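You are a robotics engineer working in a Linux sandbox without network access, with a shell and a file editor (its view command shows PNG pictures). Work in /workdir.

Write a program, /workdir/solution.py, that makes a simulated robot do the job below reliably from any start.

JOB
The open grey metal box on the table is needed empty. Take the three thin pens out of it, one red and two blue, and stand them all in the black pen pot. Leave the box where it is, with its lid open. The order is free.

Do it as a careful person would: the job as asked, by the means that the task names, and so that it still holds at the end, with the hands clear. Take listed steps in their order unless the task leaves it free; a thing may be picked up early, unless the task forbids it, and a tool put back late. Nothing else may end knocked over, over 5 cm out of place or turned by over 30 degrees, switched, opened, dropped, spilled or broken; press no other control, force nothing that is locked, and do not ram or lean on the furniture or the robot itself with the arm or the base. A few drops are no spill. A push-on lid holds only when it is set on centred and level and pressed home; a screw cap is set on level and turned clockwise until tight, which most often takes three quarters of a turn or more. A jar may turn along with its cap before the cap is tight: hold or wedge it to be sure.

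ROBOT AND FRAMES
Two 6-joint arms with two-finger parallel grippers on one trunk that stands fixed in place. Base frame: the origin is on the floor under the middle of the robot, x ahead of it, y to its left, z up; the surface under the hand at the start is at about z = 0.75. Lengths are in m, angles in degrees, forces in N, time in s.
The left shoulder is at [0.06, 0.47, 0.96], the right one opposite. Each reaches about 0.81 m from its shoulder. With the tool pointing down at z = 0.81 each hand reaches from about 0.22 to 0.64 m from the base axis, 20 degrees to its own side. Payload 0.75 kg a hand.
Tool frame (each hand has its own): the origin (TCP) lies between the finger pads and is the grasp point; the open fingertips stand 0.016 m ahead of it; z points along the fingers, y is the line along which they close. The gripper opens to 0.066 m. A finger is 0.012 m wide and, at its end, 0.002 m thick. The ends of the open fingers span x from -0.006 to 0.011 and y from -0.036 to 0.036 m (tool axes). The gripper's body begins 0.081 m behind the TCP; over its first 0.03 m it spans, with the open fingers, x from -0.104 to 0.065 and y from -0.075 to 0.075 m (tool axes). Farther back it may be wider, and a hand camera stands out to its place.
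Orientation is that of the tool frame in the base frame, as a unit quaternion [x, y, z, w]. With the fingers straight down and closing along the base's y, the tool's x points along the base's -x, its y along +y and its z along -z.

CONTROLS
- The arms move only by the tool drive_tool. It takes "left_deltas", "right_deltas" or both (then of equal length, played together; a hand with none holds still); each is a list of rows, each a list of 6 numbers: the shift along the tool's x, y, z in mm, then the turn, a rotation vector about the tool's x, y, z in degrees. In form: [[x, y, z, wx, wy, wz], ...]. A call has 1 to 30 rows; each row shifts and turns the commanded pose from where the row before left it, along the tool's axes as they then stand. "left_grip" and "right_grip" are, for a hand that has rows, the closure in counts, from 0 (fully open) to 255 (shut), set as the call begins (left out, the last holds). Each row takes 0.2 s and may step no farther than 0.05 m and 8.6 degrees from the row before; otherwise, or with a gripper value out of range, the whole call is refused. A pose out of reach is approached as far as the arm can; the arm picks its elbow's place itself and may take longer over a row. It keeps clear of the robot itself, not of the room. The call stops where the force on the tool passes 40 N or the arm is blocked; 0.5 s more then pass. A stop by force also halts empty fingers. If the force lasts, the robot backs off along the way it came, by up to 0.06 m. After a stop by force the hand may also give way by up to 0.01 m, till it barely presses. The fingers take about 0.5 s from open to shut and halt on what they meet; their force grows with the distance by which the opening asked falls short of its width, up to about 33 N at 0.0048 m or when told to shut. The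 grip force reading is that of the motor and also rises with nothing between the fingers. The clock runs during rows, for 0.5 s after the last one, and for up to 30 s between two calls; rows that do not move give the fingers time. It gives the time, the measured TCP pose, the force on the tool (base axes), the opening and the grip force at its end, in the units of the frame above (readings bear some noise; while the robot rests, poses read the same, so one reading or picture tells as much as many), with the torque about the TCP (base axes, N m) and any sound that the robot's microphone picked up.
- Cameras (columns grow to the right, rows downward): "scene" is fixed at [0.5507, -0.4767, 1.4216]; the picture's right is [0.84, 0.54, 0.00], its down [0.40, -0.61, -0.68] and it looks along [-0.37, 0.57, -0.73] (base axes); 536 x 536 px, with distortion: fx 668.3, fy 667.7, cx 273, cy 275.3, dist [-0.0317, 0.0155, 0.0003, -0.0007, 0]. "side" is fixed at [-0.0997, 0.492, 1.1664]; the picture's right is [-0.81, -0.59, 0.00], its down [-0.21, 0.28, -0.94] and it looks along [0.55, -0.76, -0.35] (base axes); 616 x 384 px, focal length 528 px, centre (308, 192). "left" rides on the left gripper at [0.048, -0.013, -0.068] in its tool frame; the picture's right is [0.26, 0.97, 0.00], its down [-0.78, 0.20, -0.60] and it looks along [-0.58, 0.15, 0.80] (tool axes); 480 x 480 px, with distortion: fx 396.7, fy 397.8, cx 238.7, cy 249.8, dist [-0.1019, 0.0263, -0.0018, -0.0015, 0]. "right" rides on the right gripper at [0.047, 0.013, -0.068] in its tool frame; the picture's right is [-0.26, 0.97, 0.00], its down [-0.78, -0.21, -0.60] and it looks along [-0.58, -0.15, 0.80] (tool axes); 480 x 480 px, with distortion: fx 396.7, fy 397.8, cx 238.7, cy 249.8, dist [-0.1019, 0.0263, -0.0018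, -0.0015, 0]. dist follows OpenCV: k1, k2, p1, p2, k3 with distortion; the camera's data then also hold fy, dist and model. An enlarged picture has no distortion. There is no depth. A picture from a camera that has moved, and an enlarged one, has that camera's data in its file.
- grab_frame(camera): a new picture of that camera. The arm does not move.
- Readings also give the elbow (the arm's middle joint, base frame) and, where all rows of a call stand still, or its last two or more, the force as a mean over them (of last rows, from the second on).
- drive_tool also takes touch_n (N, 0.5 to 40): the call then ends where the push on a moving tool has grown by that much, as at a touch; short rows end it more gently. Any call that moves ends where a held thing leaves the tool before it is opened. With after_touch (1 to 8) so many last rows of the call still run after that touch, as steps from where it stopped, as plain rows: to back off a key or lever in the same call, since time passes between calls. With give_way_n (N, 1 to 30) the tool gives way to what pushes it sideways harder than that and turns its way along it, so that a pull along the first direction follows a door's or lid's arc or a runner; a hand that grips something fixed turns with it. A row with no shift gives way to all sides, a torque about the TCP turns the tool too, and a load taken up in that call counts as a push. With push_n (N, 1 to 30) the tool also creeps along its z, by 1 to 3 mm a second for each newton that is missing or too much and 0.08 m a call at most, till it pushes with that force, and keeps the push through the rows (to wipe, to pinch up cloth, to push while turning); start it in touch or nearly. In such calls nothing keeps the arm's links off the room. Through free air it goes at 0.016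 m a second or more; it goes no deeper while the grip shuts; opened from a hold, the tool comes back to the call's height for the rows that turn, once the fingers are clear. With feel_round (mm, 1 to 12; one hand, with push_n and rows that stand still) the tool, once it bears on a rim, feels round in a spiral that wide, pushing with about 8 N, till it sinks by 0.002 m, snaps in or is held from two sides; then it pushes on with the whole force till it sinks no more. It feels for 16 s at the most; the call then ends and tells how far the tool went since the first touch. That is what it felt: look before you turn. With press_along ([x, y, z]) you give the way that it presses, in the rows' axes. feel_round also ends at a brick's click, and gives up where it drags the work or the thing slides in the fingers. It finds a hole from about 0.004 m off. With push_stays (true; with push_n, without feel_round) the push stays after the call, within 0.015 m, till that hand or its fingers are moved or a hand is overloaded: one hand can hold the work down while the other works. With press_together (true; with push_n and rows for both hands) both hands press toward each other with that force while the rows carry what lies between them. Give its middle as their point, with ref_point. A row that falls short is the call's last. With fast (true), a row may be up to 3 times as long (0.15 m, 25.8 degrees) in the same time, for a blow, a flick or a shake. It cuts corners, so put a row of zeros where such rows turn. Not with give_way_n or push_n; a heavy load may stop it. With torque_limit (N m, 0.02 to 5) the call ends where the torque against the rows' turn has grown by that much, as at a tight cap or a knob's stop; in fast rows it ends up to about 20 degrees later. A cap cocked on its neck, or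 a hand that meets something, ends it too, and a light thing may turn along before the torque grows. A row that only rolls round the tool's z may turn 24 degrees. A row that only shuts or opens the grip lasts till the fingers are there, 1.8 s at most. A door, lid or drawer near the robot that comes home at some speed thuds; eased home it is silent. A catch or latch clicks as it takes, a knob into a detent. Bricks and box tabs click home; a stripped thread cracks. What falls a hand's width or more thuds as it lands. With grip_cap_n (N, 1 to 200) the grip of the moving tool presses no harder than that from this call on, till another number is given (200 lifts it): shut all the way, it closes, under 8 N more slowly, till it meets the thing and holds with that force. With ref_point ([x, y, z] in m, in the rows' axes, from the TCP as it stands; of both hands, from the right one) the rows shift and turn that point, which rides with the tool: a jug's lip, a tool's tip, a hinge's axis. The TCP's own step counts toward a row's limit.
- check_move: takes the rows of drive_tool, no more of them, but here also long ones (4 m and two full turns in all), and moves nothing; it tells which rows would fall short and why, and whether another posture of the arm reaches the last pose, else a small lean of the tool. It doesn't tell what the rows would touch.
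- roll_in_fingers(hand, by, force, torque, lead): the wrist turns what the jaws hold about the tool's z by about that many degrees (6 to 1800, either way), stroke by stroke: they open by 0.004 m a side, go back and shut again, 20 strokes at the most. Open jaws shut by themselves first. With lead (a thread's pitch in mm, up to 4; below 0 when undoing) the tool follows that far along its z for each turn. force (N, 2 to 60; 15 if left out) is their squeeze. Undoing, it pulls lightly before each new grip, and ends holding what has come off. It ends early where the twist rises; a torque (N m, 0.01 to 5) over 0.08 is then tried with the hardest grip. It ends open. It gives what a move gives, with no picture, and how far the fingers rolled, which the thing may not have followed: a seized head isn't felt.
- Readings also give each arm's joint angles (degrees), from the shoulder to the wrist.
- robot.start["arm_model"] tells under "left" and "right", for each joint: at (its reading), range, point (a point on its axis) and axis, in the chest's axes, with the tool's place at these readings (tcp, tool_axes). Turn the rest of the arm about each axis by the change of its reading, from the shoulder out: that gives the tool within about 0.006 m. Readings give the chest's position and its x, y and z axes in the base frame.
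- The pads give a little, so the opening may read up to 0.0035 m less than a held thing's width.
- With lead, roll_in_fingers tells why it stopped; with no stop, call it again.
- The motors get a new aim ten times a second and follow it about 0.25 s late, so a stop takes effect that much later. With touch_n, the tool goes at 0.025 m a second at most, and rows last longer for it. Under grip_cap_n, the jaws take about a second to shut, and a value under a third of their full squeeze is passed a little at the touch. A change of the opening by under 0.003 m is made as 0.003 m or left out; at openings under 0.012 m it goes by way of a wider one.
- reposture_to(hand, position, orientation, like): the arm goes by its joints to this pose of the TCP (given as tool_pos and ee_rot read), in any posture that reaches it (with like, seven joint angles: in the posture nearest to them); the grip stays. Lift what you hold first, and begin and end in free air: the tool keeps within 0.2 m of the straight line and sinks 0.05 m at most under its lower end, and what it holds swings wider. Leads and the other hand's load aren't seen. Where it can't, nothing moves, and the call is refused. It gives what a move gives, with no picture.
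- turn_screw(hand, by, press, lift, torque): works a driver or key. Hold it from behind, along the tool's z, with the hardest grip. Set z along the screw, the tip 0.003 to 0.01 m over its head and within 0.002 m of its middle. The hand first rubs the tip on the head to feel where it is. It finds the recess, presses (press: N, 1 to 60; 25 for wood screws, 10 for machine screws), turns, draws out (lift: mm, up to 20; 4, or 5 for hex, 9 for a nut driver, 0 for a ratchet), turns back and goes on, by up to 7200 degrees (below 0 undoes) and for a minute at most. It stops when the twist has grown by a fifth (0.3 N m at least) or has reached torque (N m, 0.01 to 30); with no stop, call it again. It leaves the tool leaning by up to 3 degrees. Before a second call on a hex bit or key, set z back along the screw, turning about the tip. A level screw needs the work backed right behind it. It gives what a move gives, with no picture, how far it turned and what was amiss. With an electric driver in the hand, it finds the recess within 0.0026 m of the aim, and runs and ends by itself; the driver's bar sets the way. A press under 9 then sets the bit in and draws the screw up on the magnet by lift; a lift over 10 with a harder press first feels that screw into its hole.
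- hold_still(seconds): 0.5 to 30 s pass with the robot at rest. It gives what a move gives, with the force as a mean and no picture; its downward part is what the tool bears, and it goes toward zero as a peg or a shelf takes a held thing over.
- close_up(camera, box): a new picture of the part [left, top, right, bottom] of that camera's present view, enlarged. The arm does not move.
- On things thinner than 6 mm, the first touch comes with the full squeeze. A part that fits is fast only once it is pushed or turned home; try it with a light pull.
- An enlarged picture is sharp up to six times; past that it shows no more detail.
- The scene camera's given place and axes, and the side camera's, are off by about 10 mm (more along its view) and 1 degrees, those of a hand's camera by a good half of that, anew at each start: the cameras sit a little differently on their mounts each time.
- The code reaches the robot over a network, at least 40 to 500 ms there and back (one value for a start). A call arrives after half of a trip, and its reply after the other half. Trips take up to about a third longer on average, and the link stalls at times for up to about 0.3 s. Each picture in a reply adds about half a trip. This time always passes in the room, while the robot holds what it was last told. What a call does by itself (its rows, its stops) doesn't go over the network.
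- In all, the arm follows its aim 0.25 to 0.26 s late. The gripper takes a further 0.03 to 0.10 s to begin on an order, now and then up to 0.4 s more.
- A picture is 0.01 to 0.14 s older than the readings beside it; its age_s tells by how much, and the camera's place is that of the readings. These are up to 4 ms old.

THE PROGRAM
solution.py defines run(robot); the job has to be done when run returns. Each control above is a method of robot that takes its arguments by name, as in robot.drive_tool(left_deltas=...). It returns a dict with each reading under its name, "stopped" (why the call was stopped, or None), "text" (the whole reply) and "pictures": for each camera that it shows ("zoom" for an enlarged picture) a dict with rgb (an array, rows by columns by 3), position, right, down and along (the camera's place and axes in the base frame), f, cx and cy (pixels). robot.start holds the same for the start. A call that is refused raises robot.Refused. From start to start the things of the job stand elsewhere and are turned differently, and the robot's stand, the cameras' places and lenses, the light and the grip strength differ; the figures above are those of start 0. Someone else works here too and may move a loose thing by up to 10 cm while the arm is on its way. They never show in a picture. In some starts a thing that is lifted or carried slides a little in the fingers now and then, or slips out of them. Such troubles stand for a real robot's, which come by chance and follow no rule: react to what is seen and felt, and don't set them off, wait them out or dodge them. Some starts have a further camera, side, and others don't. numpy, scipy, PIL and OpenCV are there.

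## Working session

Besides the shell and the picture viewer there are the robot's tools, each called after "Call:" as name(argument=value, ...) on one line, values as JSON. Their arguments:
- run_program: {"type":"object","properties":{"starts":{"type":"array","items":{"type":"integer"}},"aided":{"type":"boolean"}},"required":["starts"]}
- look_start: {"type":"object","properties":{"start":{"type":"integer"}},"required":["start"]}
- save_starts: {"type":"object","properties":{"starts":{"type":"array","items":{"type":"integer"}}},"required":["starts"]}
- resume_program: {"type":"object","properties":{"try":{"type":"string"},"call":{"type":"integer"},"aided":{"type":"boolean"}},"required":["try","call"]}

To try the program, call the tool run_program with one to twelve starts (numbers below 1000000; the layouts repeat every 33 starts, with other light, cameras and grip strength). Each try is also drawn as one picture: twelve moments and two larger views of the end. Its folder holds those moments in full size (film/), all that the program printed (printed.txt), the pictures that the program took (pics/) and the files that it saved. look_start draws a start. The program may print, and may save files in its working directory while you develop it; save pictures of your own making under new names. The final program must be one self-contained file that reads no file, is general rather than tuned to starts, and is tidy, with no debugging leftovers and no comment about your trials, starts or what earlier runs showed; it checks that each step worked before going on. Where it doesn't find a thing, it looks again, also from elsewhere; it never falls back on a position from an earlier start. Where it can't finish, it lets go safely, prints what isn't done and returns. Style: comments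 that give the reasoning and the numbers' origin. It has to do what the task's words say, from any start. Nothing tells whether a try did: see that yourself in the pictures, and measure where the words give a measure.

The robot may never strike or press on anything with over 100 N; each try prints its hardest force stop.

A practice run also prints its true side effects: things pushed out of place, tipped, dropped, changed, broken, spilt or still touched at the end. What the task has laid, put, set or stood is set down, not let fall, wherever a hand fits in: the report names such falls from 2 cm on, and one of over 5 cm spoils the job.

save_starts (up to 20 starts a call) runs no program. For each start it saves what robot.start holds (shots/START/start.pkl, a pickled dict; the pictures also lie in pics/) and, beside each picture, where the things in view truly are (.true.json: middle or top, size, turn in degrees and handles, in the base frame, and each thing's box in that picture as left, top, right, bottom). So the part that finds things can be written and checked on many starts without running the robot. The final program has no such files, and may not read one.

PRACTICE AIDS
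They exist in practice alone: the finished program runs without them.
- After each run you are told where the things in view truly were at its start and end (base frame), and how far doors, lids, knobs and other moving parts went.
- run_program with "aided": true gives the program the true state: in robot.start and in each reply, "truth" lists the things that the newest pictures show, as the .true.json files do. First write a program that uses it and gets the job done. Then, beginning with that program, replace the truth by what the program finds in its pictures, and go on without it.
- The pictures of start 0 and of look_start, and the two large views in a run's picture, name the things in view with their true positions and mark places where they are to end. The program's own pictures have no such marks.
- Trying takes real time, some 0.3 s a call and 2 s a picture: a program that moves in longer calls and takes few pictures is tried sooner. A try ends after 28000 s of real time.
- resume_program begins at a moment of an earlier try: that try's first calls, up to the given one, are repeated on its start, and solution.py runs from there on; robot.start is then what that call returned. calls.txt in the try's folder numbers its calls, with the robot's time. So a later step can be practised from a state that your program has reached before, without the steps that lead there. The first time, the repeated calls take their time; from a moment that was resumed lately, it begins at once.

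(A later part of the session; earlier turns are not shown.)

Call:
run_program(starts=[2018,2085,2152,2219,2286,2355,2422,2489,2558,2626,2693,2762])

```text
start 2018: the program ran to its end; ended at 246 s after 123 calls; force stops 0; side effects: none; picture: runs/024_start2018/film.png
truly, at the start (base frame, m): pen middle [0.496, 0.05, 0.759], turned 0.0 degrees; pen pot top [0.564, -0.097, 0.754], turned 78.0 degrees; pen middle [0.496, 0.1, 0.759], turned 0.0 degrees; pen middle [0.496, 0.15, 0.759], turned 0.0 degrees; cash box hook middle [0.405, 0.189, 0.782], turned to 70.0 degrees (shut 0.0, open 70.0); cash box lid middle [0.626, 0.1, 0.883], turned to 105.0 degrees (shut 0.0, open 105.0); cash box middle [0.498, 0.1, 0.776], turned -90.0 degrees; pen pot middle [0.564, -0.097, 0.799], turned 78.0 degrees
truly, at the end (base frame, m): pen middle [0.553, -0.107, 0.814], turned 111.0 degrees; pen pot top [0.564, -0.097, 0.754], turned 78.0 degrees; pen middle [0.576, -0.099, 0.813], turned 112.0 degrees; pen middle [0.564, -0.103, 0.812], turned 106.0 degrees; cash box hook middle [0.405, 0.189, 0.782], turned to 70.0 degrees (shut 0.0, open 70.0)
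truly, parts that move: cash box hook turns from 0 (shut) to 70 (open) degrees: 70 at the start, 70 to 70 on the way, 70 at the end; cash box lid turns from 0 (shut) to 105 (open) degrees: 105 at the start, 105 to 105 on the way, 105 at the end

start 2085: the program ran to its end; ended at 337 s after 153 calls; force stops 0; side effects: none; picture: runs/024_start2085/film.png
truly, at the start (base frame, m): pen middle [0.496, 0.0, 0.759], turned 0.0 degrees; pen pot top [0.471, -0.235, 0.754], turned 134.0 degrees; pen middle [0.496, 0.05, 0.759], turned 0.0 degrees; pen middle [0.496, 0.1, 0.759], turned 0.0 degrees; pen pot middle [0.471, -0.235, 0.799], turned 134.0 degrees; cash box hook middle [0.405, 0.139, 0.782], turned to 70.0 degrees (shut 0.0, open 70.0); cash box middle [0.498, 0.05, 0.776], turned -90.0 degrees; cash box lid middle [0.626, 0.05, 0.883], turned to 105.0 degrees (shut 0.0, open 105.0)
truly, at the end (base frame, m): pen middle [0.48, -0.232, 0.813], turned 154.0 degrees; pen pot top [0.471, -0.235, 0.754], turned 134.0 degrees; pen middle [0.473, -0.247, 0.814], turned 164.0 degrees; pen middle [0.469, -0.219, 0.815], turned -154.0 degrees
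truly, parts that move: cash box hook turns from 0 (shut) to 70 (open) degrees: 70 at the start, 70 to 70 on the way, 70 at the end; cash box lid turns from 0 (shut) to 105 (open) degrees: 105 at the start, 105 to 105 on the way, 105 at the end

start 2152: the program ran to its end; ended at 257 s after 125 calls; force stops 0; side effects: none; picture: runs/024_start2152/film.png
truly, at the start (base frame, m): pen middle [0.45, 0.125, 0.759], turned 0.0 degrees; pen pot top [0.484, -0.061, 0.754], turned -158.0 degrees; pen middle [0.45, 0.175, 0.759], turned 0.0 degrees; pen middle [0.45, 0.225, 0.759], turned 0.0 degrees; cash box hook middle [0.359, 0.264, 0.782], turned to 70.0 degrees (shut 0.0, open 70.0); cash box lid middle [0.58, 0.175, 0.883], turned to 105.0 degrees (shut 0.0, open 105.0); pen pot middle [0.484, -0.061, 0.799], turned -158.0 degrees; cash box middle [0.452, 0.175, 0.776], turned -90.0 degrees
truly, at the end (base frame, m): pen middle [0.503, -0.046, 0.82], turned 160.0 degrees; pen pot top [0.484, -0.061, 0.754], turned -158.0 degrees; pen middle [0.491, -0.059, 0.812], turned 169.0 degrees; pen middle [0.489, -0.073, 0.814], turned 178.0 degrees; cash box lid middle [0.581, 0.175, 0.883], turned to 105.0 degrees (shut 0.0, open 105.0); cash box hook middle [0.359, 0.265, 0.782], turned to 70.0 degrees (shut 0.0, open 70.0); cash box middle [0.452, 0.175, 0.776], turned -90.0 degrees
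truly, parts that move: cash box hook turns from 0 (shut) to 70 (open) degrees: 70 at the start, 70 to 70 on the way, 70 at the end; cash box lid turns from 0 (shut) to 105 (open) degrees: 105 at the start, 105 to 105 on the way, 105 at the end

start 2219: the program ran to its end; ended at 249 s after 119 calls; force stops 0; side effects: none; picture: runs/024_start2219/film.png
truly, at the start (base frame, m): pen middle [0.5, 0.189, 0.759], turned 0.0 degrees; pen pot top [0.438, 0.037, 0.754], turned -128.0 degrees; pen middle [0.5, 0.239, 0.759], turned 0.0 degrees; pen middle [0.5, 0.289, 0.759], turned 0.0 degrees; cash box hook middle [0.409, 0.328, 0.782], turned to 70.0 degrees (shut 0.0, open 70.0); cash box middle [0.502, 0.239, 0.776], turned -90.0 degrees; cash box lid middle [0.63, 0.239, 0.883], turned to 105.0 degrees (shut 0.0, open 105.0); pen pot middle [0.438, 0.037, 0.799], turned -128.0 degrees
truly, at the end (base frame, m): pen middle [0.443, 0.039, 0.812], turned 174.0 degrees; pen pot top [0.438, 0.037, 0.754], turned -128.0 degrees; pen middle [0.446, 0.053, 0.814], turned 170.0 degrees; pen middle [0.443, 0.025, 0.814], turned -178.0 degrees; cash box hook middle [0.41, 0.327, 0.782], turned to 70.0 degrees (shut 0.0, open 70.0); cash box lid middle [0.631, 0.238, 0.883], turned to 105.0 degrees (shut 0.0, open 105.0); cash box middle [0.503, 0.238, 0.776], turned -90.0 degrees
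truly, parts that move: cash box hook turns from 0 (shut) to 70 (open) degrees: 70 at the start, 70 to 70 on the way, 70 at the end; cash box lid turns from 0 (shut) to 105 (open) degrees: 105 at the start, 105 to 105 on the way, 105 at the end

start 2286: the program ran to its end; ended at 275 s after 115 calls; force stops 0; side effects: none; picture: runs/024_start2286/film.png
truly, at the start (base frame, m): pen middle [0.45, 0.192, 0.759], turned 0.0 degrees; pen pot top [0.347, 0.004, 0.754], turned 165.0 degrees; pen middle [0.45, 0.242, 0.759], turned 0.0 degrees; pen middle [0.45, 0.292, 0.759], turned 0.0 degrees; pen pot middle [0.347, 0.004, 0.799], turned 165.0 degrees; cash box hook middle [0.359, 0.331, 0.782], turned to 70.0 degrees (shut 0.0, open 70.0); cash box lid middle [0.58, 0.242, 0.883], turned to 105.0 degrees (shut 0.0, open 105.0); cash box middle [0.452, 0.242, 0.776], turned -90.0 degrees
truly, at the end (base frame, m): pen middle [0.342, -0.017, 0.821], turned 105.0 degrees; pen pot top [0.347, 0.004, 0.754], turned 165.0 degrees; pen middle [0.351, -0.001, 0.812], turned 98.0 degrees; pen middle [0.335, -0.001, 0.814], turned 90.0 degrees; cash box hook middle [0.359, 0.331, 0.782], turned to 70.0 degrees (shut 0.0, open 70.0); long flat parcel middle [0.686, -0.406, 0.814], turned -54.0 degrees; small flat parcel middle [0.626, -0.394, 0.761], turned -108.0 degrees; cash box lid middle [0.581, 0.242, 0.883], turned to 105.0 degrees (shut 0.0, open 105.0); red basket middle [0.71, -0.46, 0.81], turned -90.0 degrees
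truly, parts that move: cash box hook turns from 0 (shut) to 70 (open) degrees: 70 at the start, 70 to 70 on the way, 70 at the end; cash box lid turns from 0 (shut) to 105 (open) degrees: 105 at the start, 105 to 105 on the way, 105 at the end

start 2355: the program ran to its end; ended at 259 s after 127 calls; force stops 0; side effects: none; picture: runs/024_start2355/film.png
truly, at the start (base frame, m): pen middle [0.45, 0.196, 0.759], turned 0.0 degrees; pen pot top [0.545, -0.068, 0.754], turned -139.0 degrees; pen middle [0.45, 0.246, 0.759], turned 0.0 degrees; pen middle [0.45, 0.296, 0.759], turned 0.0 degrees; cash box hook middle [0.359, 0.335, 0.782], turned to 70.0 degrees (shut 0.0, open 70.0); cash box lid middle [0.58, 0.246, 0.883], turned to 105.0 degrees (shut 0.0, open 105.0); pen pot middle [0.545, -0.068, 0.799], turned -139.0 degrees; cash box middle [0.452, 0.246, 0.776], turned -90.0 degrees
truly, at the end (base frame, m): pen middle [0.561, -0.061, 0.814], turned 134.0 degrees; pen pot top [0.545, -0.068, 0.754], turned -139.0 degrees; pen middle [0.55, -0.064, 0.815], turned 137.0 degrees; pen middle [0.545, -0.077, 0.813], turned 150.0 degrees; cash box lid middle [0.581, 0.246, 0.883], turned to 105.0 degrees (shut 0.0, open 105.0); long flat parcel middle [0.686, -0.457, 0.814], turned -54.0 degrees; small flat parcel middle [0.626, -0.445, 0.761], turned -108.0 degrees; cash box hook middle [0.359, 0.335, 0.782], turned to 70.0 degrees (shut 0.0, open 70.0); red basket middle [0.71, -0.51, 0.81], turned -90.0 degrees; cash box middle [0.452, 0.246, 0.776], turned -90.0 degrees
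truly, parts that move: cash box hook turns from 0 (shut) to 70 (open) degrees: 70 at the start, 70 to 70 on the way, 70 at the end; cash box lid turns from 0 (shut) to 105 (open) degrees: 105 at the start, 105 to 105 on the way, 105 at the end

start 2422: the program ran to its end; ended at 389 s after 170 calls; force stops 0; side effects: none; picture: runs/024_start2422/film.png
truly, at the start (base frame, m): pen middle [0.416, 0.1, 0.759], turned 0.0 degrees; pen pot top [0.377, -0.156, 0.754], turned -66.0 degrees; pen middle [0.416, 0.15, 0.759], turned 0.0 degrees; pen middle [0.416, 0.2, 0.759], turned 0.0 degrees; pen pot middle [0.377, -0.156, 0.799], turned -66.0 degrees; cash box lid middle [0.546, 0.15, 0.883], turned to 105.0 degrees (shut 0.0, open 105.0); cash box hook middle [0.325, 0.239, 0.782], turned to 70.0 degrees (shut 0.0, open 70.0); cash box middle [0.418, 0.15, 0.776], turned -90.0 degrees; small flat parcel middle [0.626, -0.345, 0.761], turned -108.0 degrees
truly, at the end (base frame, m): pen middle [0.383, -0.161, 0.812], turned 98.0 degrees; pen pot top [0.377, -0.156, 0.754], turned -66.0 degrees; pen middle [0.382, -0.143, 0.815], turned 177.0 degrees; pen middle [0.372, -0.181, 0.823], turned 125.0 degrees; pen pot middle [0.377, -0.156, 0.799], turned -66.0 degrees; cash box hook middle [0.325, 0.239, 0.782], turned to 70.0 degrees (shut 0.0, open 70.0)
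truly, parts that move: cash box lid turns from 0 (shut) to 105 (open) degrees: 105 at the start, 105 to 105 on the way, 105 at the end; cash box hook turns from 0 (shut) to 70 (open) degrees: 70 at the start, 70 to 70 on the way, 70 at the end

start 2489: the program ran to its end; ended at 250 s after 117 calls; force stops 0; side effects: none; picture: runs/024_start2489/film.png
truly, at the start (base frame, m): pen middle [0.45, -0.06, 0.759], turned 0.0 degrees; pen pot top [0.326, -0.249, 0.754], turned 147.0 degrees; pen middle [0.45, -0.01, 0.759], turned 0.0 degrees; pen middle [0.45, 0.04, 0.759], turned 0.0 degrees; pen pot middle [0.326, -0.249, 0.799], turned 147.0 degrees; cash box hook middle [0.359, 0.079, 0.782], turned to 70.0 degrees (shut 0.0, open 70.0); cash box lid middle [0.58, -0.01, 0.883], turned to 105.0 degrees (shut 0.0, open 105.0); cash box middle [0.452, -0.01, 0.776], turned -90.0 degrees; small flat parcel middle [0.626, -0.395, 0.761], turned -108.0 degrees; long flat parcel middle [0.686, -0.407, 0.814], turned -54.0 degrees; red basket middle [0.71, -0.46, 0.81], turned -90.0 degrees
truly, at the end (base frame, m): pen middle [0.326, -0.241, 0.812], turned -52.0 degrees; pen pot top [0.326, -0.249, 0.754], turned 147.0 degrees; pen middle [0.312, -0.25, 0.813], turned -60.0 degrees; pen middle [0.335, -0.23, 0.816], turned -40.0 degrees; pen pot middle [0.326, -0.249, 0.799], turned 147.0 degrees; long flat parcel middle [0.686, -0.407, 0.814], turned -54.0 degrees; red basket middle [0.71, -0.46, 0.81], turned -90.0 degrees
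truly, parts that move: cash box hook turns from 0 (shut) to 70 (open) degrees: 70 at the start, 70 to 70 on the way, 70 at the end; cash box lid turns from 0 (shut) to 105 (open) degrees: 105 at the start, 105 to 105 on the way, 105 at the end

start 2558: the program ran to its end; ended at 295 s after 128 calls; force stops 0; side effects: none; picture: runs/024_start2558/film.png
truly, at the start (base frame, m): pen middle [0.427, 0.1, 0.759], turned 0.0 degrees; pen pot top [0.413, -0.136, 0.754], turned 118.0 degrees; pen middle [0.427, 0.15, 0.759], turned 0.0 degrees; pen middle [0.427, 0.2, 0.759], turned 0.0 degrees; cash box lid middle [0.557, 0.15, 0.883], turned to 105.0 degrees (shut 0.0, open 105.0); pen pot middle [0.413, -0.136, 0.799], turned 118.0 degrees; cash box hook middle [0.336, 0.239, 0.782], turned to 70.0 degrees (shut 0.0, open 70.0); cash box middle [0.429, 0.15, 0.776], turned -90.0 degrees
truly, at the end (base frame, m): pen middle [0.426, -0.135, 0.813], turned 126.0 degrees; pen pot top [0.413, -0.136, 0.754], turned 118.0 degrees; pen middle [0.419, -0.122, 0.82], turned -174.0 degrees; pen middle [0.411, -0.145, 0.813], turned 134.0 degrees; cash box lid middle [0.557, 0.15, 0.883], turned to 105.0 degrees (shut 0.0, open 105.0); cash box hook middle [0.336, 0.239, 0.782], turned to 70.0 degrees (shut 0.0, open 70.0)
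truly, parts that move: cash box lid turns from 0 (shut) to 105 (open) degrees: 105 at the start, 105 to 105 on the way, 105 at the end; cash box hook turns from 0 (shut) to 70 (open) degrees: 70 at the start, 70 to 70 on the way, 70 at the end

start 2626: the program ran to its end; ended at 317 s after 147 calls; force stops 0; side effects: none; picture: runs/024_start2626/film.png
truly, at the start (base frame, m): pen middle [0.432, 0.0, 0.759], turned 0.0 degrees; pen pot top [0.31, -0.202, 0.754], turned -111.0 degrees; pen middle [0.432, 0.05, 0.759], turned 0.0 degrees; pen middle [0.432, 0.1, 0.759], turned 0.0 degrees; cash box hook middle [0.341, 0.139, 0.782], turned to 70.0 degrees (shut 0.0, open 70.0); pen pot middle [0.31, -0.202, 0.799], turned -111.0 degrees; cash box middle [0.434, 0.05, 0.776], turned -90.0 degrees; cash box lid middle [0.562, 0.05, 0.883], turned to 105.0 degrees (shut 0.0, open 105.0); small flat parcel middle [0.676, -0.445, 0.761], turned -108.0 degrees; long flat parcel middle [0.736, -0.457, 0.814], turned -54.0 degrees
truly, at the end (base frame, m): pen middle [0.299, -0.207, 0.813], turned -38.0 degrees; pen pot top [0.31, -0.201, 0.754], turned -111.0 degrees; pen middle [0.31, -0.201, 0.816], turned 104.0 degrees; pen middle [0.317, -0.207, 0.813], turned 84.0 degrees; pen pot middle [0.31, -0.201, 0.799], turned -111.0 degrees
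truly, parts that move: cash box hook turns from 0 (shut) to 70 (open) degrees: 70 at the start, 70 to 70 on the way, 70 at the end; cash box lid turns from 0 (shut) to 105 (open) degrees: 105 at the start, 105 to 105 on the way, 105 at the end

start 2693: the program ran to its end; ended at 300 s after 139 calls; force stops 0; side effects: none; picture: runs/024_start2693/film.png
truly, at the start (base frame, m): pen middle [0.5, -0.077, 0.759], turned 0.0 degrees; pen pot top [0.562, -0.218, 0.754], turned -119.0 degrees; pen middle [0.5, -0.027, 0.759], turned 0.0 degrees; pen middle [0.5, 0.023, 0.759], turned 0.0 degrees; cash box hook middle [0.409, 0.062, 0.782], turned to 70.0 degrees (shut 0.0, open 70.0); cash box middle [0.502, -0.027, 0.776], turned -90.0 degrees; cash box lid middle [0.63, -0.027, 0.883], turned to 105.0 degrees (shut 0.0, open 105.0); pen pot middle [0.562, -0.218, 0.799], turned -119.0 degrees
truly, at the end (base frame, m): pen middle [0.568, -0.212, 0.813], turned 175.0 degrees; pen pot top [0.562, -0.218, 0.754], turned -119.0 degrees; pen middle [0.569, -0.23, 0.814], turned -172.0 degrees; pen middle [0.56, -0.223, 0.816], turned 171.0 degrees; pen pot middle [0.562, -0.218, 0.799], turned -119.0 degrees
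truly, parts that move: cash box hook turns from 0 (shut) to 70 (open) degrees: 70 at the start, 70 to 70 on the way, 70 at the end; cash box lid turns from 0 (shut) to 105 (open) degrees: 105 at the start, 105 to 105 on the way, 105 at the end

start 2762: the program ran to its end; ended at 259 s after 121 calls; force stops 0; side effects: none; picture: runs/024_start2762/film.png
truly, at the start (base frame, m): pen middle [0.45, 0.241, 0.759], turned 0.0 degrees; pen pot top [0.401, 0.022, 0.754], turned -13.0 degrees; pen middle [0.45, 0.291, 0.759], turned 0.0 degrees; pen middle [0.45, 0.341, 0.759], turned 0.0 degrees; cash box hook middle [0.359, 0.38, 0.782], turned to 70.0 degrees (shut 0.0, open 70.0); pen pot middle [0.401, 0.022, 0.799], turned -13.0 degrees; cash box middle [0.452, 0.291, 0.776], turned -90.0 degrees; cash box lid middle [0.58, 0.291, 0.883], turned to 105.0 degrees (shut 0.0, open 105.0)
truly, at the end (base frame, m): pen middle [0.404, 0.009, 0.814], turned 171.0 degrees; pen pot top [0.401, 0.022, 0.754], turned -13.0 degrees; pen middle [0.409, 0.027, 0.813], turned 155.0 degrees; pen middle [0.396, 0.037, 0.815], turned -145.0 degrees; cash box hook middle [0.359, 0.381, 0.782], turned to 70.0 degrees (shut 0.0, open 70.0); cash box lid middle [0.581, 0.291, 0.883], turned to 105.0 degrees (shut 0.0, open 105.0); cash box middle [0.452, 0.291, 0.776], turned -90.0 degrees
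truly, parts that move: cash box hook turns from 0 (shut) to 70 (open) degrees: 70 at the start, 70 to 70 on the way, 70 at the end; cash box lid turns from 0 (shut) to 105 (open) degrees: 105 at the start, 105 to 105 on the way, 105 at the end
```

```bash
cd /workdir; cp solution.py dev/final_v2.py; rm -rf dev/src_v7; cp -r dev/src dev/src_v7; for d in runs/024_*; do echo "$d printed=$(wc -c < $d/printed.txt) $(grep -i -c -e 'left the tool' $d/calls.txt) $(grep -i -e stop $d/calls.txt | cut -c1-110 | tr '\n' '|')"; done; head -5 runs/024_start2422/calls.txt; ls runs/024_start2422/film | tail -4
```

```text
runs/024_start2018 printed=0 0 
runs/024_start2085 printed=0 0 
runs/024_start2152 printed=0 0 
runs/024_start2219 printed=0 0 
runs/024_start2286 printed=0 0 
runs/024_start2355 printed=0 0 
runs/024_start2422 printed=0 0 
runs/024_start2489 printed=0 0 
runs/024_start2558 printed=0 0 
runs/024_start2626 printed=0 0 
runs/024_start2693 printed=0 0 
runs/024_start2762 printed=0 0 
1 3.8 s drive_tool
2 4.0 s grab_frame
3 6.5 s drive_tool
4 6.7 s grab_frame
5 10.9 s drive_tool
08_235s.png
09_278s.png
10_338s.png
11_389s.png
```

View /workdir/runs/024_start2422/film.png

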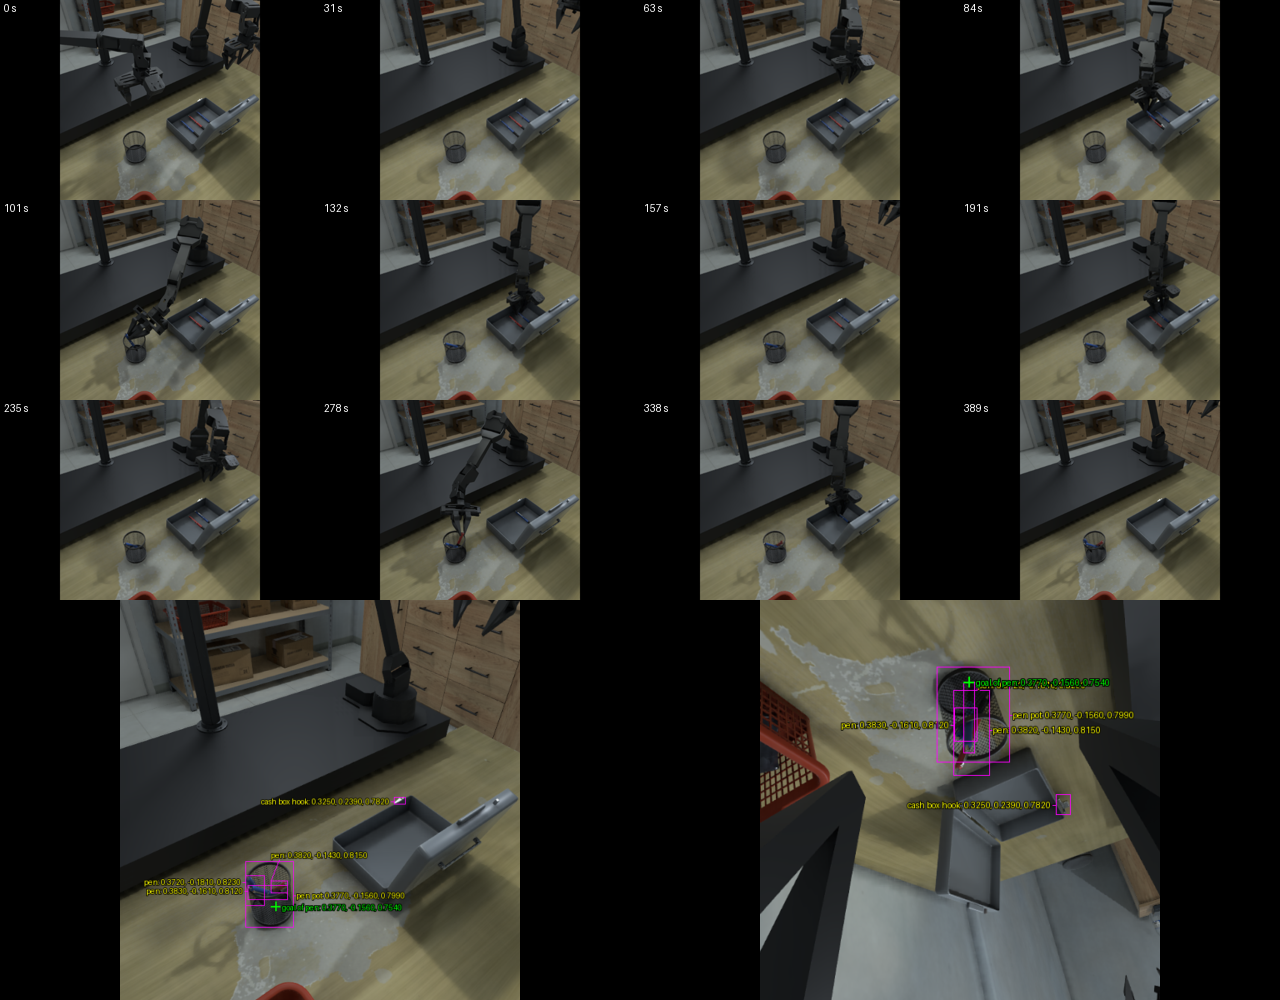

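```bash
cd /workdir && cmp solution.py dev/final_v2.py && echo same && wc -l solution.py && ls runs | tail -15 && ls runs/024_start2422 runs/024_start2422/film | head -60
```

```text
same
1690 solution.py
023_start2
023_start23
023_start5
024_start2018
024_start2085
024_start2152
024_start2219
024_start2286
024_start2355
024_start2422
024_start2489
024_start2558
024_start2626
024_start2693
024_start2762
runs/024_start2422:
calls.txt
film
film.png
pics
printed.txt
solution.py

runs/024_start2422/film:
00_0s.png
01_31s.png
02_63s.png
03_84s.png
04_101s.png
05_132s.png
06_157s.png
07_191s.png
08_235s.png
09_278s.png
10_338s.png
11_389s.png
```

```bash
cd /workdir && sed -n 1,330p solution.py
```

```text
"""Move the three pens from the open box into the pen pot.

Box, pot and pens are found by laying their outlines on the pictures. The same fits correct the
errors of the cameras and of the arms' readings. Each pen is pinched at its back end, turned tip
down, lowered to the pot's floor and let go. After any trouble the hands get clear and the table
is looked at anew.

Lengths are in metres and angles in radians. A pose is six numbers: x, y, z, roll, pitch, yaw.
A frame is a homogeneous transform. Sizes of things and fingers are as measured in calibrated
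pictures of them; where things stand is always found anew.
"""
import copy
import itertools
from collections import Counter, namedtuple

import cv2
import numpy as np
from scipy.ndimage import map_coordinates
from scipy.spatial.transform import Rotation

DEG = np.pi / 180
X, Y, Z = np.eye(3)
TABLE = 0.75

# The box: its origin is on the table under its middle, its x points at the hinge.
BOX_HALF = np.array([0.085, 0.125])
BOX_RIM, BOX_FLOOR, BOX_WALL = 0.053, 0.004, 0.003
HINGE = np.array([0.085, 0.0, BOX_RIM])
LID_UP = np.array([np.sin(15 * DEG), 0.0, np.cos(15 * DEG)])  # it stands open by 105 deg
LID_BACK = np.cross(Y, LID_UP)
LID_LENGTH, LID_DEPTH, LID_HANDLE = 0.171, 0.025, 0.012

# The pot: its origin is on the table under its middle.
POT_RADIUS, POT_WALL, POT_RIM, POT_FLOOR = 0.040, 0.003, 0.098, 0.004

# A pen: its origin is its middle, its x points at the tip. Marks are places along x.
PEN_RADIUS, PEN_HALF = 0.005, 0.071
BARREL_START, RING, BARREL_END, GRIP_END = -0.061, -0.012, 0.0199, 0.052
PEN_CORNERS = np.array(list(itertools.product((-1, 1), repeat=3))) * [PEN_HALF, PEN_RADIUS, PEN_RADIUS]
PENS = Counter(red=1, blue=2)


def unit(v):
    return v / np.linalg.norm(v, axis=-1, keepdims=True)


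def apart(one, other):
    """The distance between two places or poses."""
    return np.linalg.norm(one[:3] - other[:3])


def turn(axis, angle):
    """Rotation matrices about an axis, for one angle or an array of them."""
    angle = np.asarray(angle, float)[..., None, None]
    cross = np.cross(np.eye(3), axis)
    return np.eye(3) + np.sin(angle) * cross + (1 - np.cos(angle)) * (cross @ cross)


def axes_of(pose):
    return turn(Z, pose[..., 5]) @ turn(Y, pose[..., 4]) @ turn(X, pose[..., 3])


def frame(position, axes):
    """Homogeneous transforms from positions and rotation matrices."""
    result = np.zeros(np.broadcast_shapes(np.shape(position)[:-1], np.shape(axes)[:-2]) + (4, 4))
    result[..., :3, :3], result[..., :3, 3], result[..., 3, 3] = axes, position, 1
    return result


def frame_of(pose):
    return frame(pose[..., :3], axes_of(pose))


def shifted(frames, shift):
    return frame(frames[..., :3, 3] + shift, frames[..., :3, :3])


def backed_off(tools, distance):
    """Tool frames drawn back along their fingers."""
    return shifted(tools, -distance * tools[..., :3, 2])


def are_near(one, other, distance, angle):
    twist = Rotation.from_matrix(one[:3, :3].T @ other[:3, :3])
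    return apart(one[:, 3], other[:, 3]) < distance and twist.magnitude() < angle


def carried(frames, points):
    """Where points lie that ride with these frames."""
    return points @ frames[..., :3, :3].swapaxes(-1, -2) + frames[..., None, :3, 3]


def to_world(pose, points):
    return pose[:3] + points @ axes_of(pose).T


def to_local(pose, points):
    return (points - pose[:3]) @ axes_of(pose)


def block_distance(*spans):
    """Signed distance from a block, given (coordinate, low, high) for each of its axes."""
    excess = [np.maximum(low - value, value - high) for value, low, high in spans]
    return np.sqrt(sum(np.maximum(each, 0) ** 2 for each in excess)) + np.minimum(np.max(excess, 0), 0)


def box_distance(points):
    """Signed distance from the box's walls and lid, for points in the box's frame."""
    x, y, z = np.moveaxis(points, -1, 0)
    outside = np.maximum(abs(x) - BOX_HALF[0], abs(y) - BOX_HALF[1])
    walls = block_distance((outside, -BOX_WALL, 0), (z, -1, BOX_RIM))
    lid = block_distance((points @ LID_BACK - HINGE @ LID_BACK, 0, LID_DEPTH), (y, -BOX_HALF[1], BOX_HALF[1]),
                         (points @ LID_UP - HINGE @ LID_UP, 0, LID_LENGTH + LID_HANDLE))
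    return np.minimum(walls, lid)


def pot_distance(points):
    """Signed distance from the pot's wall, for points in the pot's frame."""
    x, y, z = np.moveaxis(points, -1, 0)
    return block_distance((np.hypot(x, y), POT_RADIUS - POT_WALL, POT_RADIUS), (z, -1, POT_RIM))


def pen_distance(points):
    """Signed distance from a pen, for points in its frame."""
    x, y, z = np.moveaxis(points, -1, 0)
    return np.sqrt(np.maximum(abs(x) - PEN_HALF, 0) ** 2 + y * y + z * z) - PEN_RADIUS


# ---------------------------------------------------------------------------- seeing

class Belief:
    """Joint Gaussian estimate of the poses of things and of the errors of cameras."""

    def __init__(self):
        self.slots, self.mean, self.cov = {}, np.zeros(0), np.zeros((0, 0))

    def __contains__(self, name):
        return name in self.slots

    def __getitem__(self, name):
        return self.mean[self.slots[name]]

    def start(self, name, mean, sigma):
        """Set a pose anew, independent of all others."""
        if name not in self:
            self.slots[name] = len(self.mean) + np.arange(6)
            self.mean, self.cov = np.pad(self.mean, (0, 6)), np.pad(self.cov, (0, 6))
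        self.fade(name, 0.0, sigma)
        self.mean[self.slots[name]] = mean

    def fade(self, name, keep, sigma):
        """Keep only a share of what is known of an error whose whole spread is sigma."""
        slot = self.slots[name]
        self.mean[slot] *= keep
        self.cov[slot] *= keep
        self.cov[:, slot] *= keep
        self.cov[slot, slot] += (1 - keep ** 2) * np.square(sigma)

    def loosen(self, name, sigma):
        """Allow for a shift since the last look."""
        self.cov[self.slots[name], self.slots[name]] += np.square(sigma)

    def pair(self, camera, thing):
        """Indices, mean and covariance of a camera's error and a thing's pose."""
        index = np.r_[self.slots[camera], self.slots[thing]]
        return index, self.mean[index], self.cov[np.ix_(index, index)]

    def absorb(self, camera, thing, match):
        """Take over a fit of one camera and one thing; all else follows by correlation."""
        index, mean, cov = self.pair(camera, thing)
        gain = np.linalg.solve(cov, self.cov[index]).T
        self.mean = self.mean + gain @ (match.mean - mean)
        self.cov = self.cov + gain @ (match.cov - cov) @ gain.T


# Each kind of edge: the channel it shows in, whether it is a line rather than a step down,
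# and the response that counts as a clear one (a few times that of grain and wood).
EDGES = {
    'dark step': ('dark', False, 0.05),
    'dark line': ('dark', True, 0.03),
    'light line': ('light', True, 0.012),
    'grey step': ('grey', False, 0.04),
    'red step': ('red', False, 0.04),
    'blue step': ('blue', False, 0.04),
    'red gap': ('not red', True, 0.03),
    'blue gap': ('not blue', True, 0.03),
}


class View:
    """An undistorted picture. Its camera's error turns about the pivot."""

    def __init__(self, picture, camera, eye, axes, pivot):
        self.camera, self.eye, self.axes, self.pivot = camera, eye, axes, pivot
        self.lens = np.array([[picture['f'], 0, picture['cx']],
                              [0, picture.get('fy', picture['f']), picture['cy']], [0, 0, 1]])
        rgb = np.asarray(picture['rgb'], np.float32)
        self.rgb = cv2.undistort(rgb, self.lens, np.array(picture.get('dist', np.zeros(5)), float))
        self.open = np.pad(np.ones(np.array(rgb.shape[:2]) - 8, np.uint8), 4)  # the pixels that count
        self.cache = {}
        red, green, blue = self.rgb.transpose(2, 0, 1)
        # Ratios do not change with light and shade; the added counts quieten dark grain.
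        self.channels = {
            'dark': -np.log(self.rgb.mean(2) + 10),
            'light': np.log(blue + 10),  # the wood is dark in blue, the box's rim is not
            'grey': np.log((blue + 10) / (red + 10)),
            'red': (red - green) / (red + green + 20),
            'blue': (blue - red) / (blue + red + 20),
        }
        for colour in PENS:
            self.channels['not ' + colour] = -self.channels[colour]

    def within(self, base):
        """The same view, with its camera's place given in another frame."""
        view, back = copy.copy(self), np.linalg.inv(base)
        view.eye, view.pivot = carried(back, np.array([self.eye, self.pivot]))
        view.axes = back[:3, :3] @ self.axes
        return view

    def true_pose(self, error):
        """The camera's place and axes, given its error."""
        rotation = axes_of(error)
        return self.pivot + error[..., :3] + rotation @ (self.eye - self.pivot), rotation @ self.axes

    def pixels(self, state, points):
        """Project a thing's points. A state is the camera's error, then the thing's pose."""
        eye, axes = self.true_pose(state[..., :6])
        lens = axes @ self.lens.T
        seen = points @ (axes_of(state[..., 6:]).swapaxes(-1, -2) @ lens) \
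            + (state[..., 6:9] - eye)[..., None, :] @ lens
        return seen[..., :2] / np.maximum(seen[..., 2:], 1e-3)

    def coloured(self, colour):
        # Barrels read 0.25 and more, table and box 0.14 at most.
        return (cv2.GaussianBlur(self.channels[colour], (0, 0), 0.7) > 0.2) * self.open

    def cover(self, pixels, margin=5):
        """Leave out the part of the picture within and just round these pixels."""
        hull = cv2.convexHull(np.clip(pixels, -3000, 3000).astype(np.int32))
        cv2.fillConvexPoly(self.open, hull, 0)
        cv2.polylines(self.open, [hull], True, 0, 2 * margin + 1)

    def slopes(self, kind, blur):
        """Derivatives of an edge's channel, scaled so that 1 is a clear edge."""
        if (kind, blur) not in self.cache:
            channel, is_line, clear = EDGES[kind]
            dy, dx = np.gradient(cv2.GaussianBlur(self.channels[channel], (0, 0), blur) / clear)
            if is_line:
                (dxy, dxx), dyy = np.gradient(dx), np.gradient(dy, axis=0)
                self.cache[kind, blur] = np.array([dxx, dxy, dyy]) * blur ** 2
            else:
                self.cache[kind, blur] = np.array([dx, dy]) * blur
        return self.cache[kind, blur]

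    def nearby(self, kind, blur, reach):
        """The clearest edge within reach of each second pixel, for 16 headings."""
        if (kind, blur, 0) not in self.cache:
            layers = (support(response(self.slopes(kind, blur), np.cos(angle), np.sin(angle))) * self.open
                      for angle in np.arange(16, dtype=np.float32) * np.float32(np.pi / 8))
            self.cache[kind, blur, 0] = [cv2.dilate(layer, np.ones((2, 2)))[::2, ::2].copy()
                                         for layer in layers]
        size = 2 * round(reach / 2) + 1
        return np.array([cv2.dilate(layer, np.ones((size, size))) for layer in self.cache[kind, blur, 0]])


def lookup(image, pixels, order=0):
    return map_coordinates(image, [pixels[..., 1], pixels[..., 0]], order=order)


def response(slopes, nx, ny):
    """How strongly an edge with this normal shows, less what shows across it."""
    if len(slopes) == 2:
        dx, dy = slopes
        return -(nx * dx + ny * dy) - abs(nx * dy - ny * dx)
    dxx, dxy, dyy = slopes
    bend = nx * nx * dxx + 2 * nx * ny * dxy + ny * ny * dyy
    return -bend - abs(dxx + dyy - bend)


def support(strength):
    return np.tanh(np.maximum(strength, 0))


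class Outline:
    """Sample points on a thing's edges, in its own frame, as they show from an eye.

    The detail is the size of the smallest feature that is to be seen.
    """

    def __init__(self, eye, detail=0.001):
        self.eye, self.detail, self.kinds = eye, detail, np.zeros(0, str)
        self.points, self.along = np.zeros((0, 3)), np.zeros((0, 3))

    def add(self, kind, points, along, outward):
        # Directions are stored so that the outside lies to their right in the picture.
        side = np.sign((np.cross(points - self.eye, along) * outward).sum(-1, keepdims=True) + 1e-12)
        self.points = np.r_[self.points, points]
        self.along = np.r_[self.along, side * along]
        self.kinds = np.r_[self.kinds, [kind] * len(points)]

    def line(self, kind, start, end, count, outward):
        self.add(kind, np.linspace(start, end, count), unit(end - start), outward)

    def without(self, hidden):
        self.points, self.along, self.kinds = self.points[~hidden], self.along[~hidden], self.kinds[~hidden]
        return self


# The share tells how much of what should show was found; the score also grows with its amount.
Match = namedtuple('Match', 'score share mean cov')


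class Matcher:
    """Lays a thing's outline on a view, starting from a Gaussian guess of the state.

    States are handled as draws: departures from the guess in units of its spread.
    """

    def __init__(self, view, shape, mean, cov):
        self.view, self.shape, self.mean, self.root = view, shape, mean, np.linalg.cholesky(cov)
        self.trace(np.zeros(12))
        pixel = np.linalg.norm(self.outline.eye) / view.lens[0, 0]
        self.blur = float(np.clip(round(2 * self.outline.detail / pixel) / 2, 1, 4))

    def best(self, samples):
        """Score random states on widened edges, then draw the best ones onto the edges."""
        draws = [np.zeros(12)]
        if len(self.outline.points):
            draws += list(self.search(samples)[:20:4])
        return max(map(self.refine, draws), key=lambda match: match.score)
```

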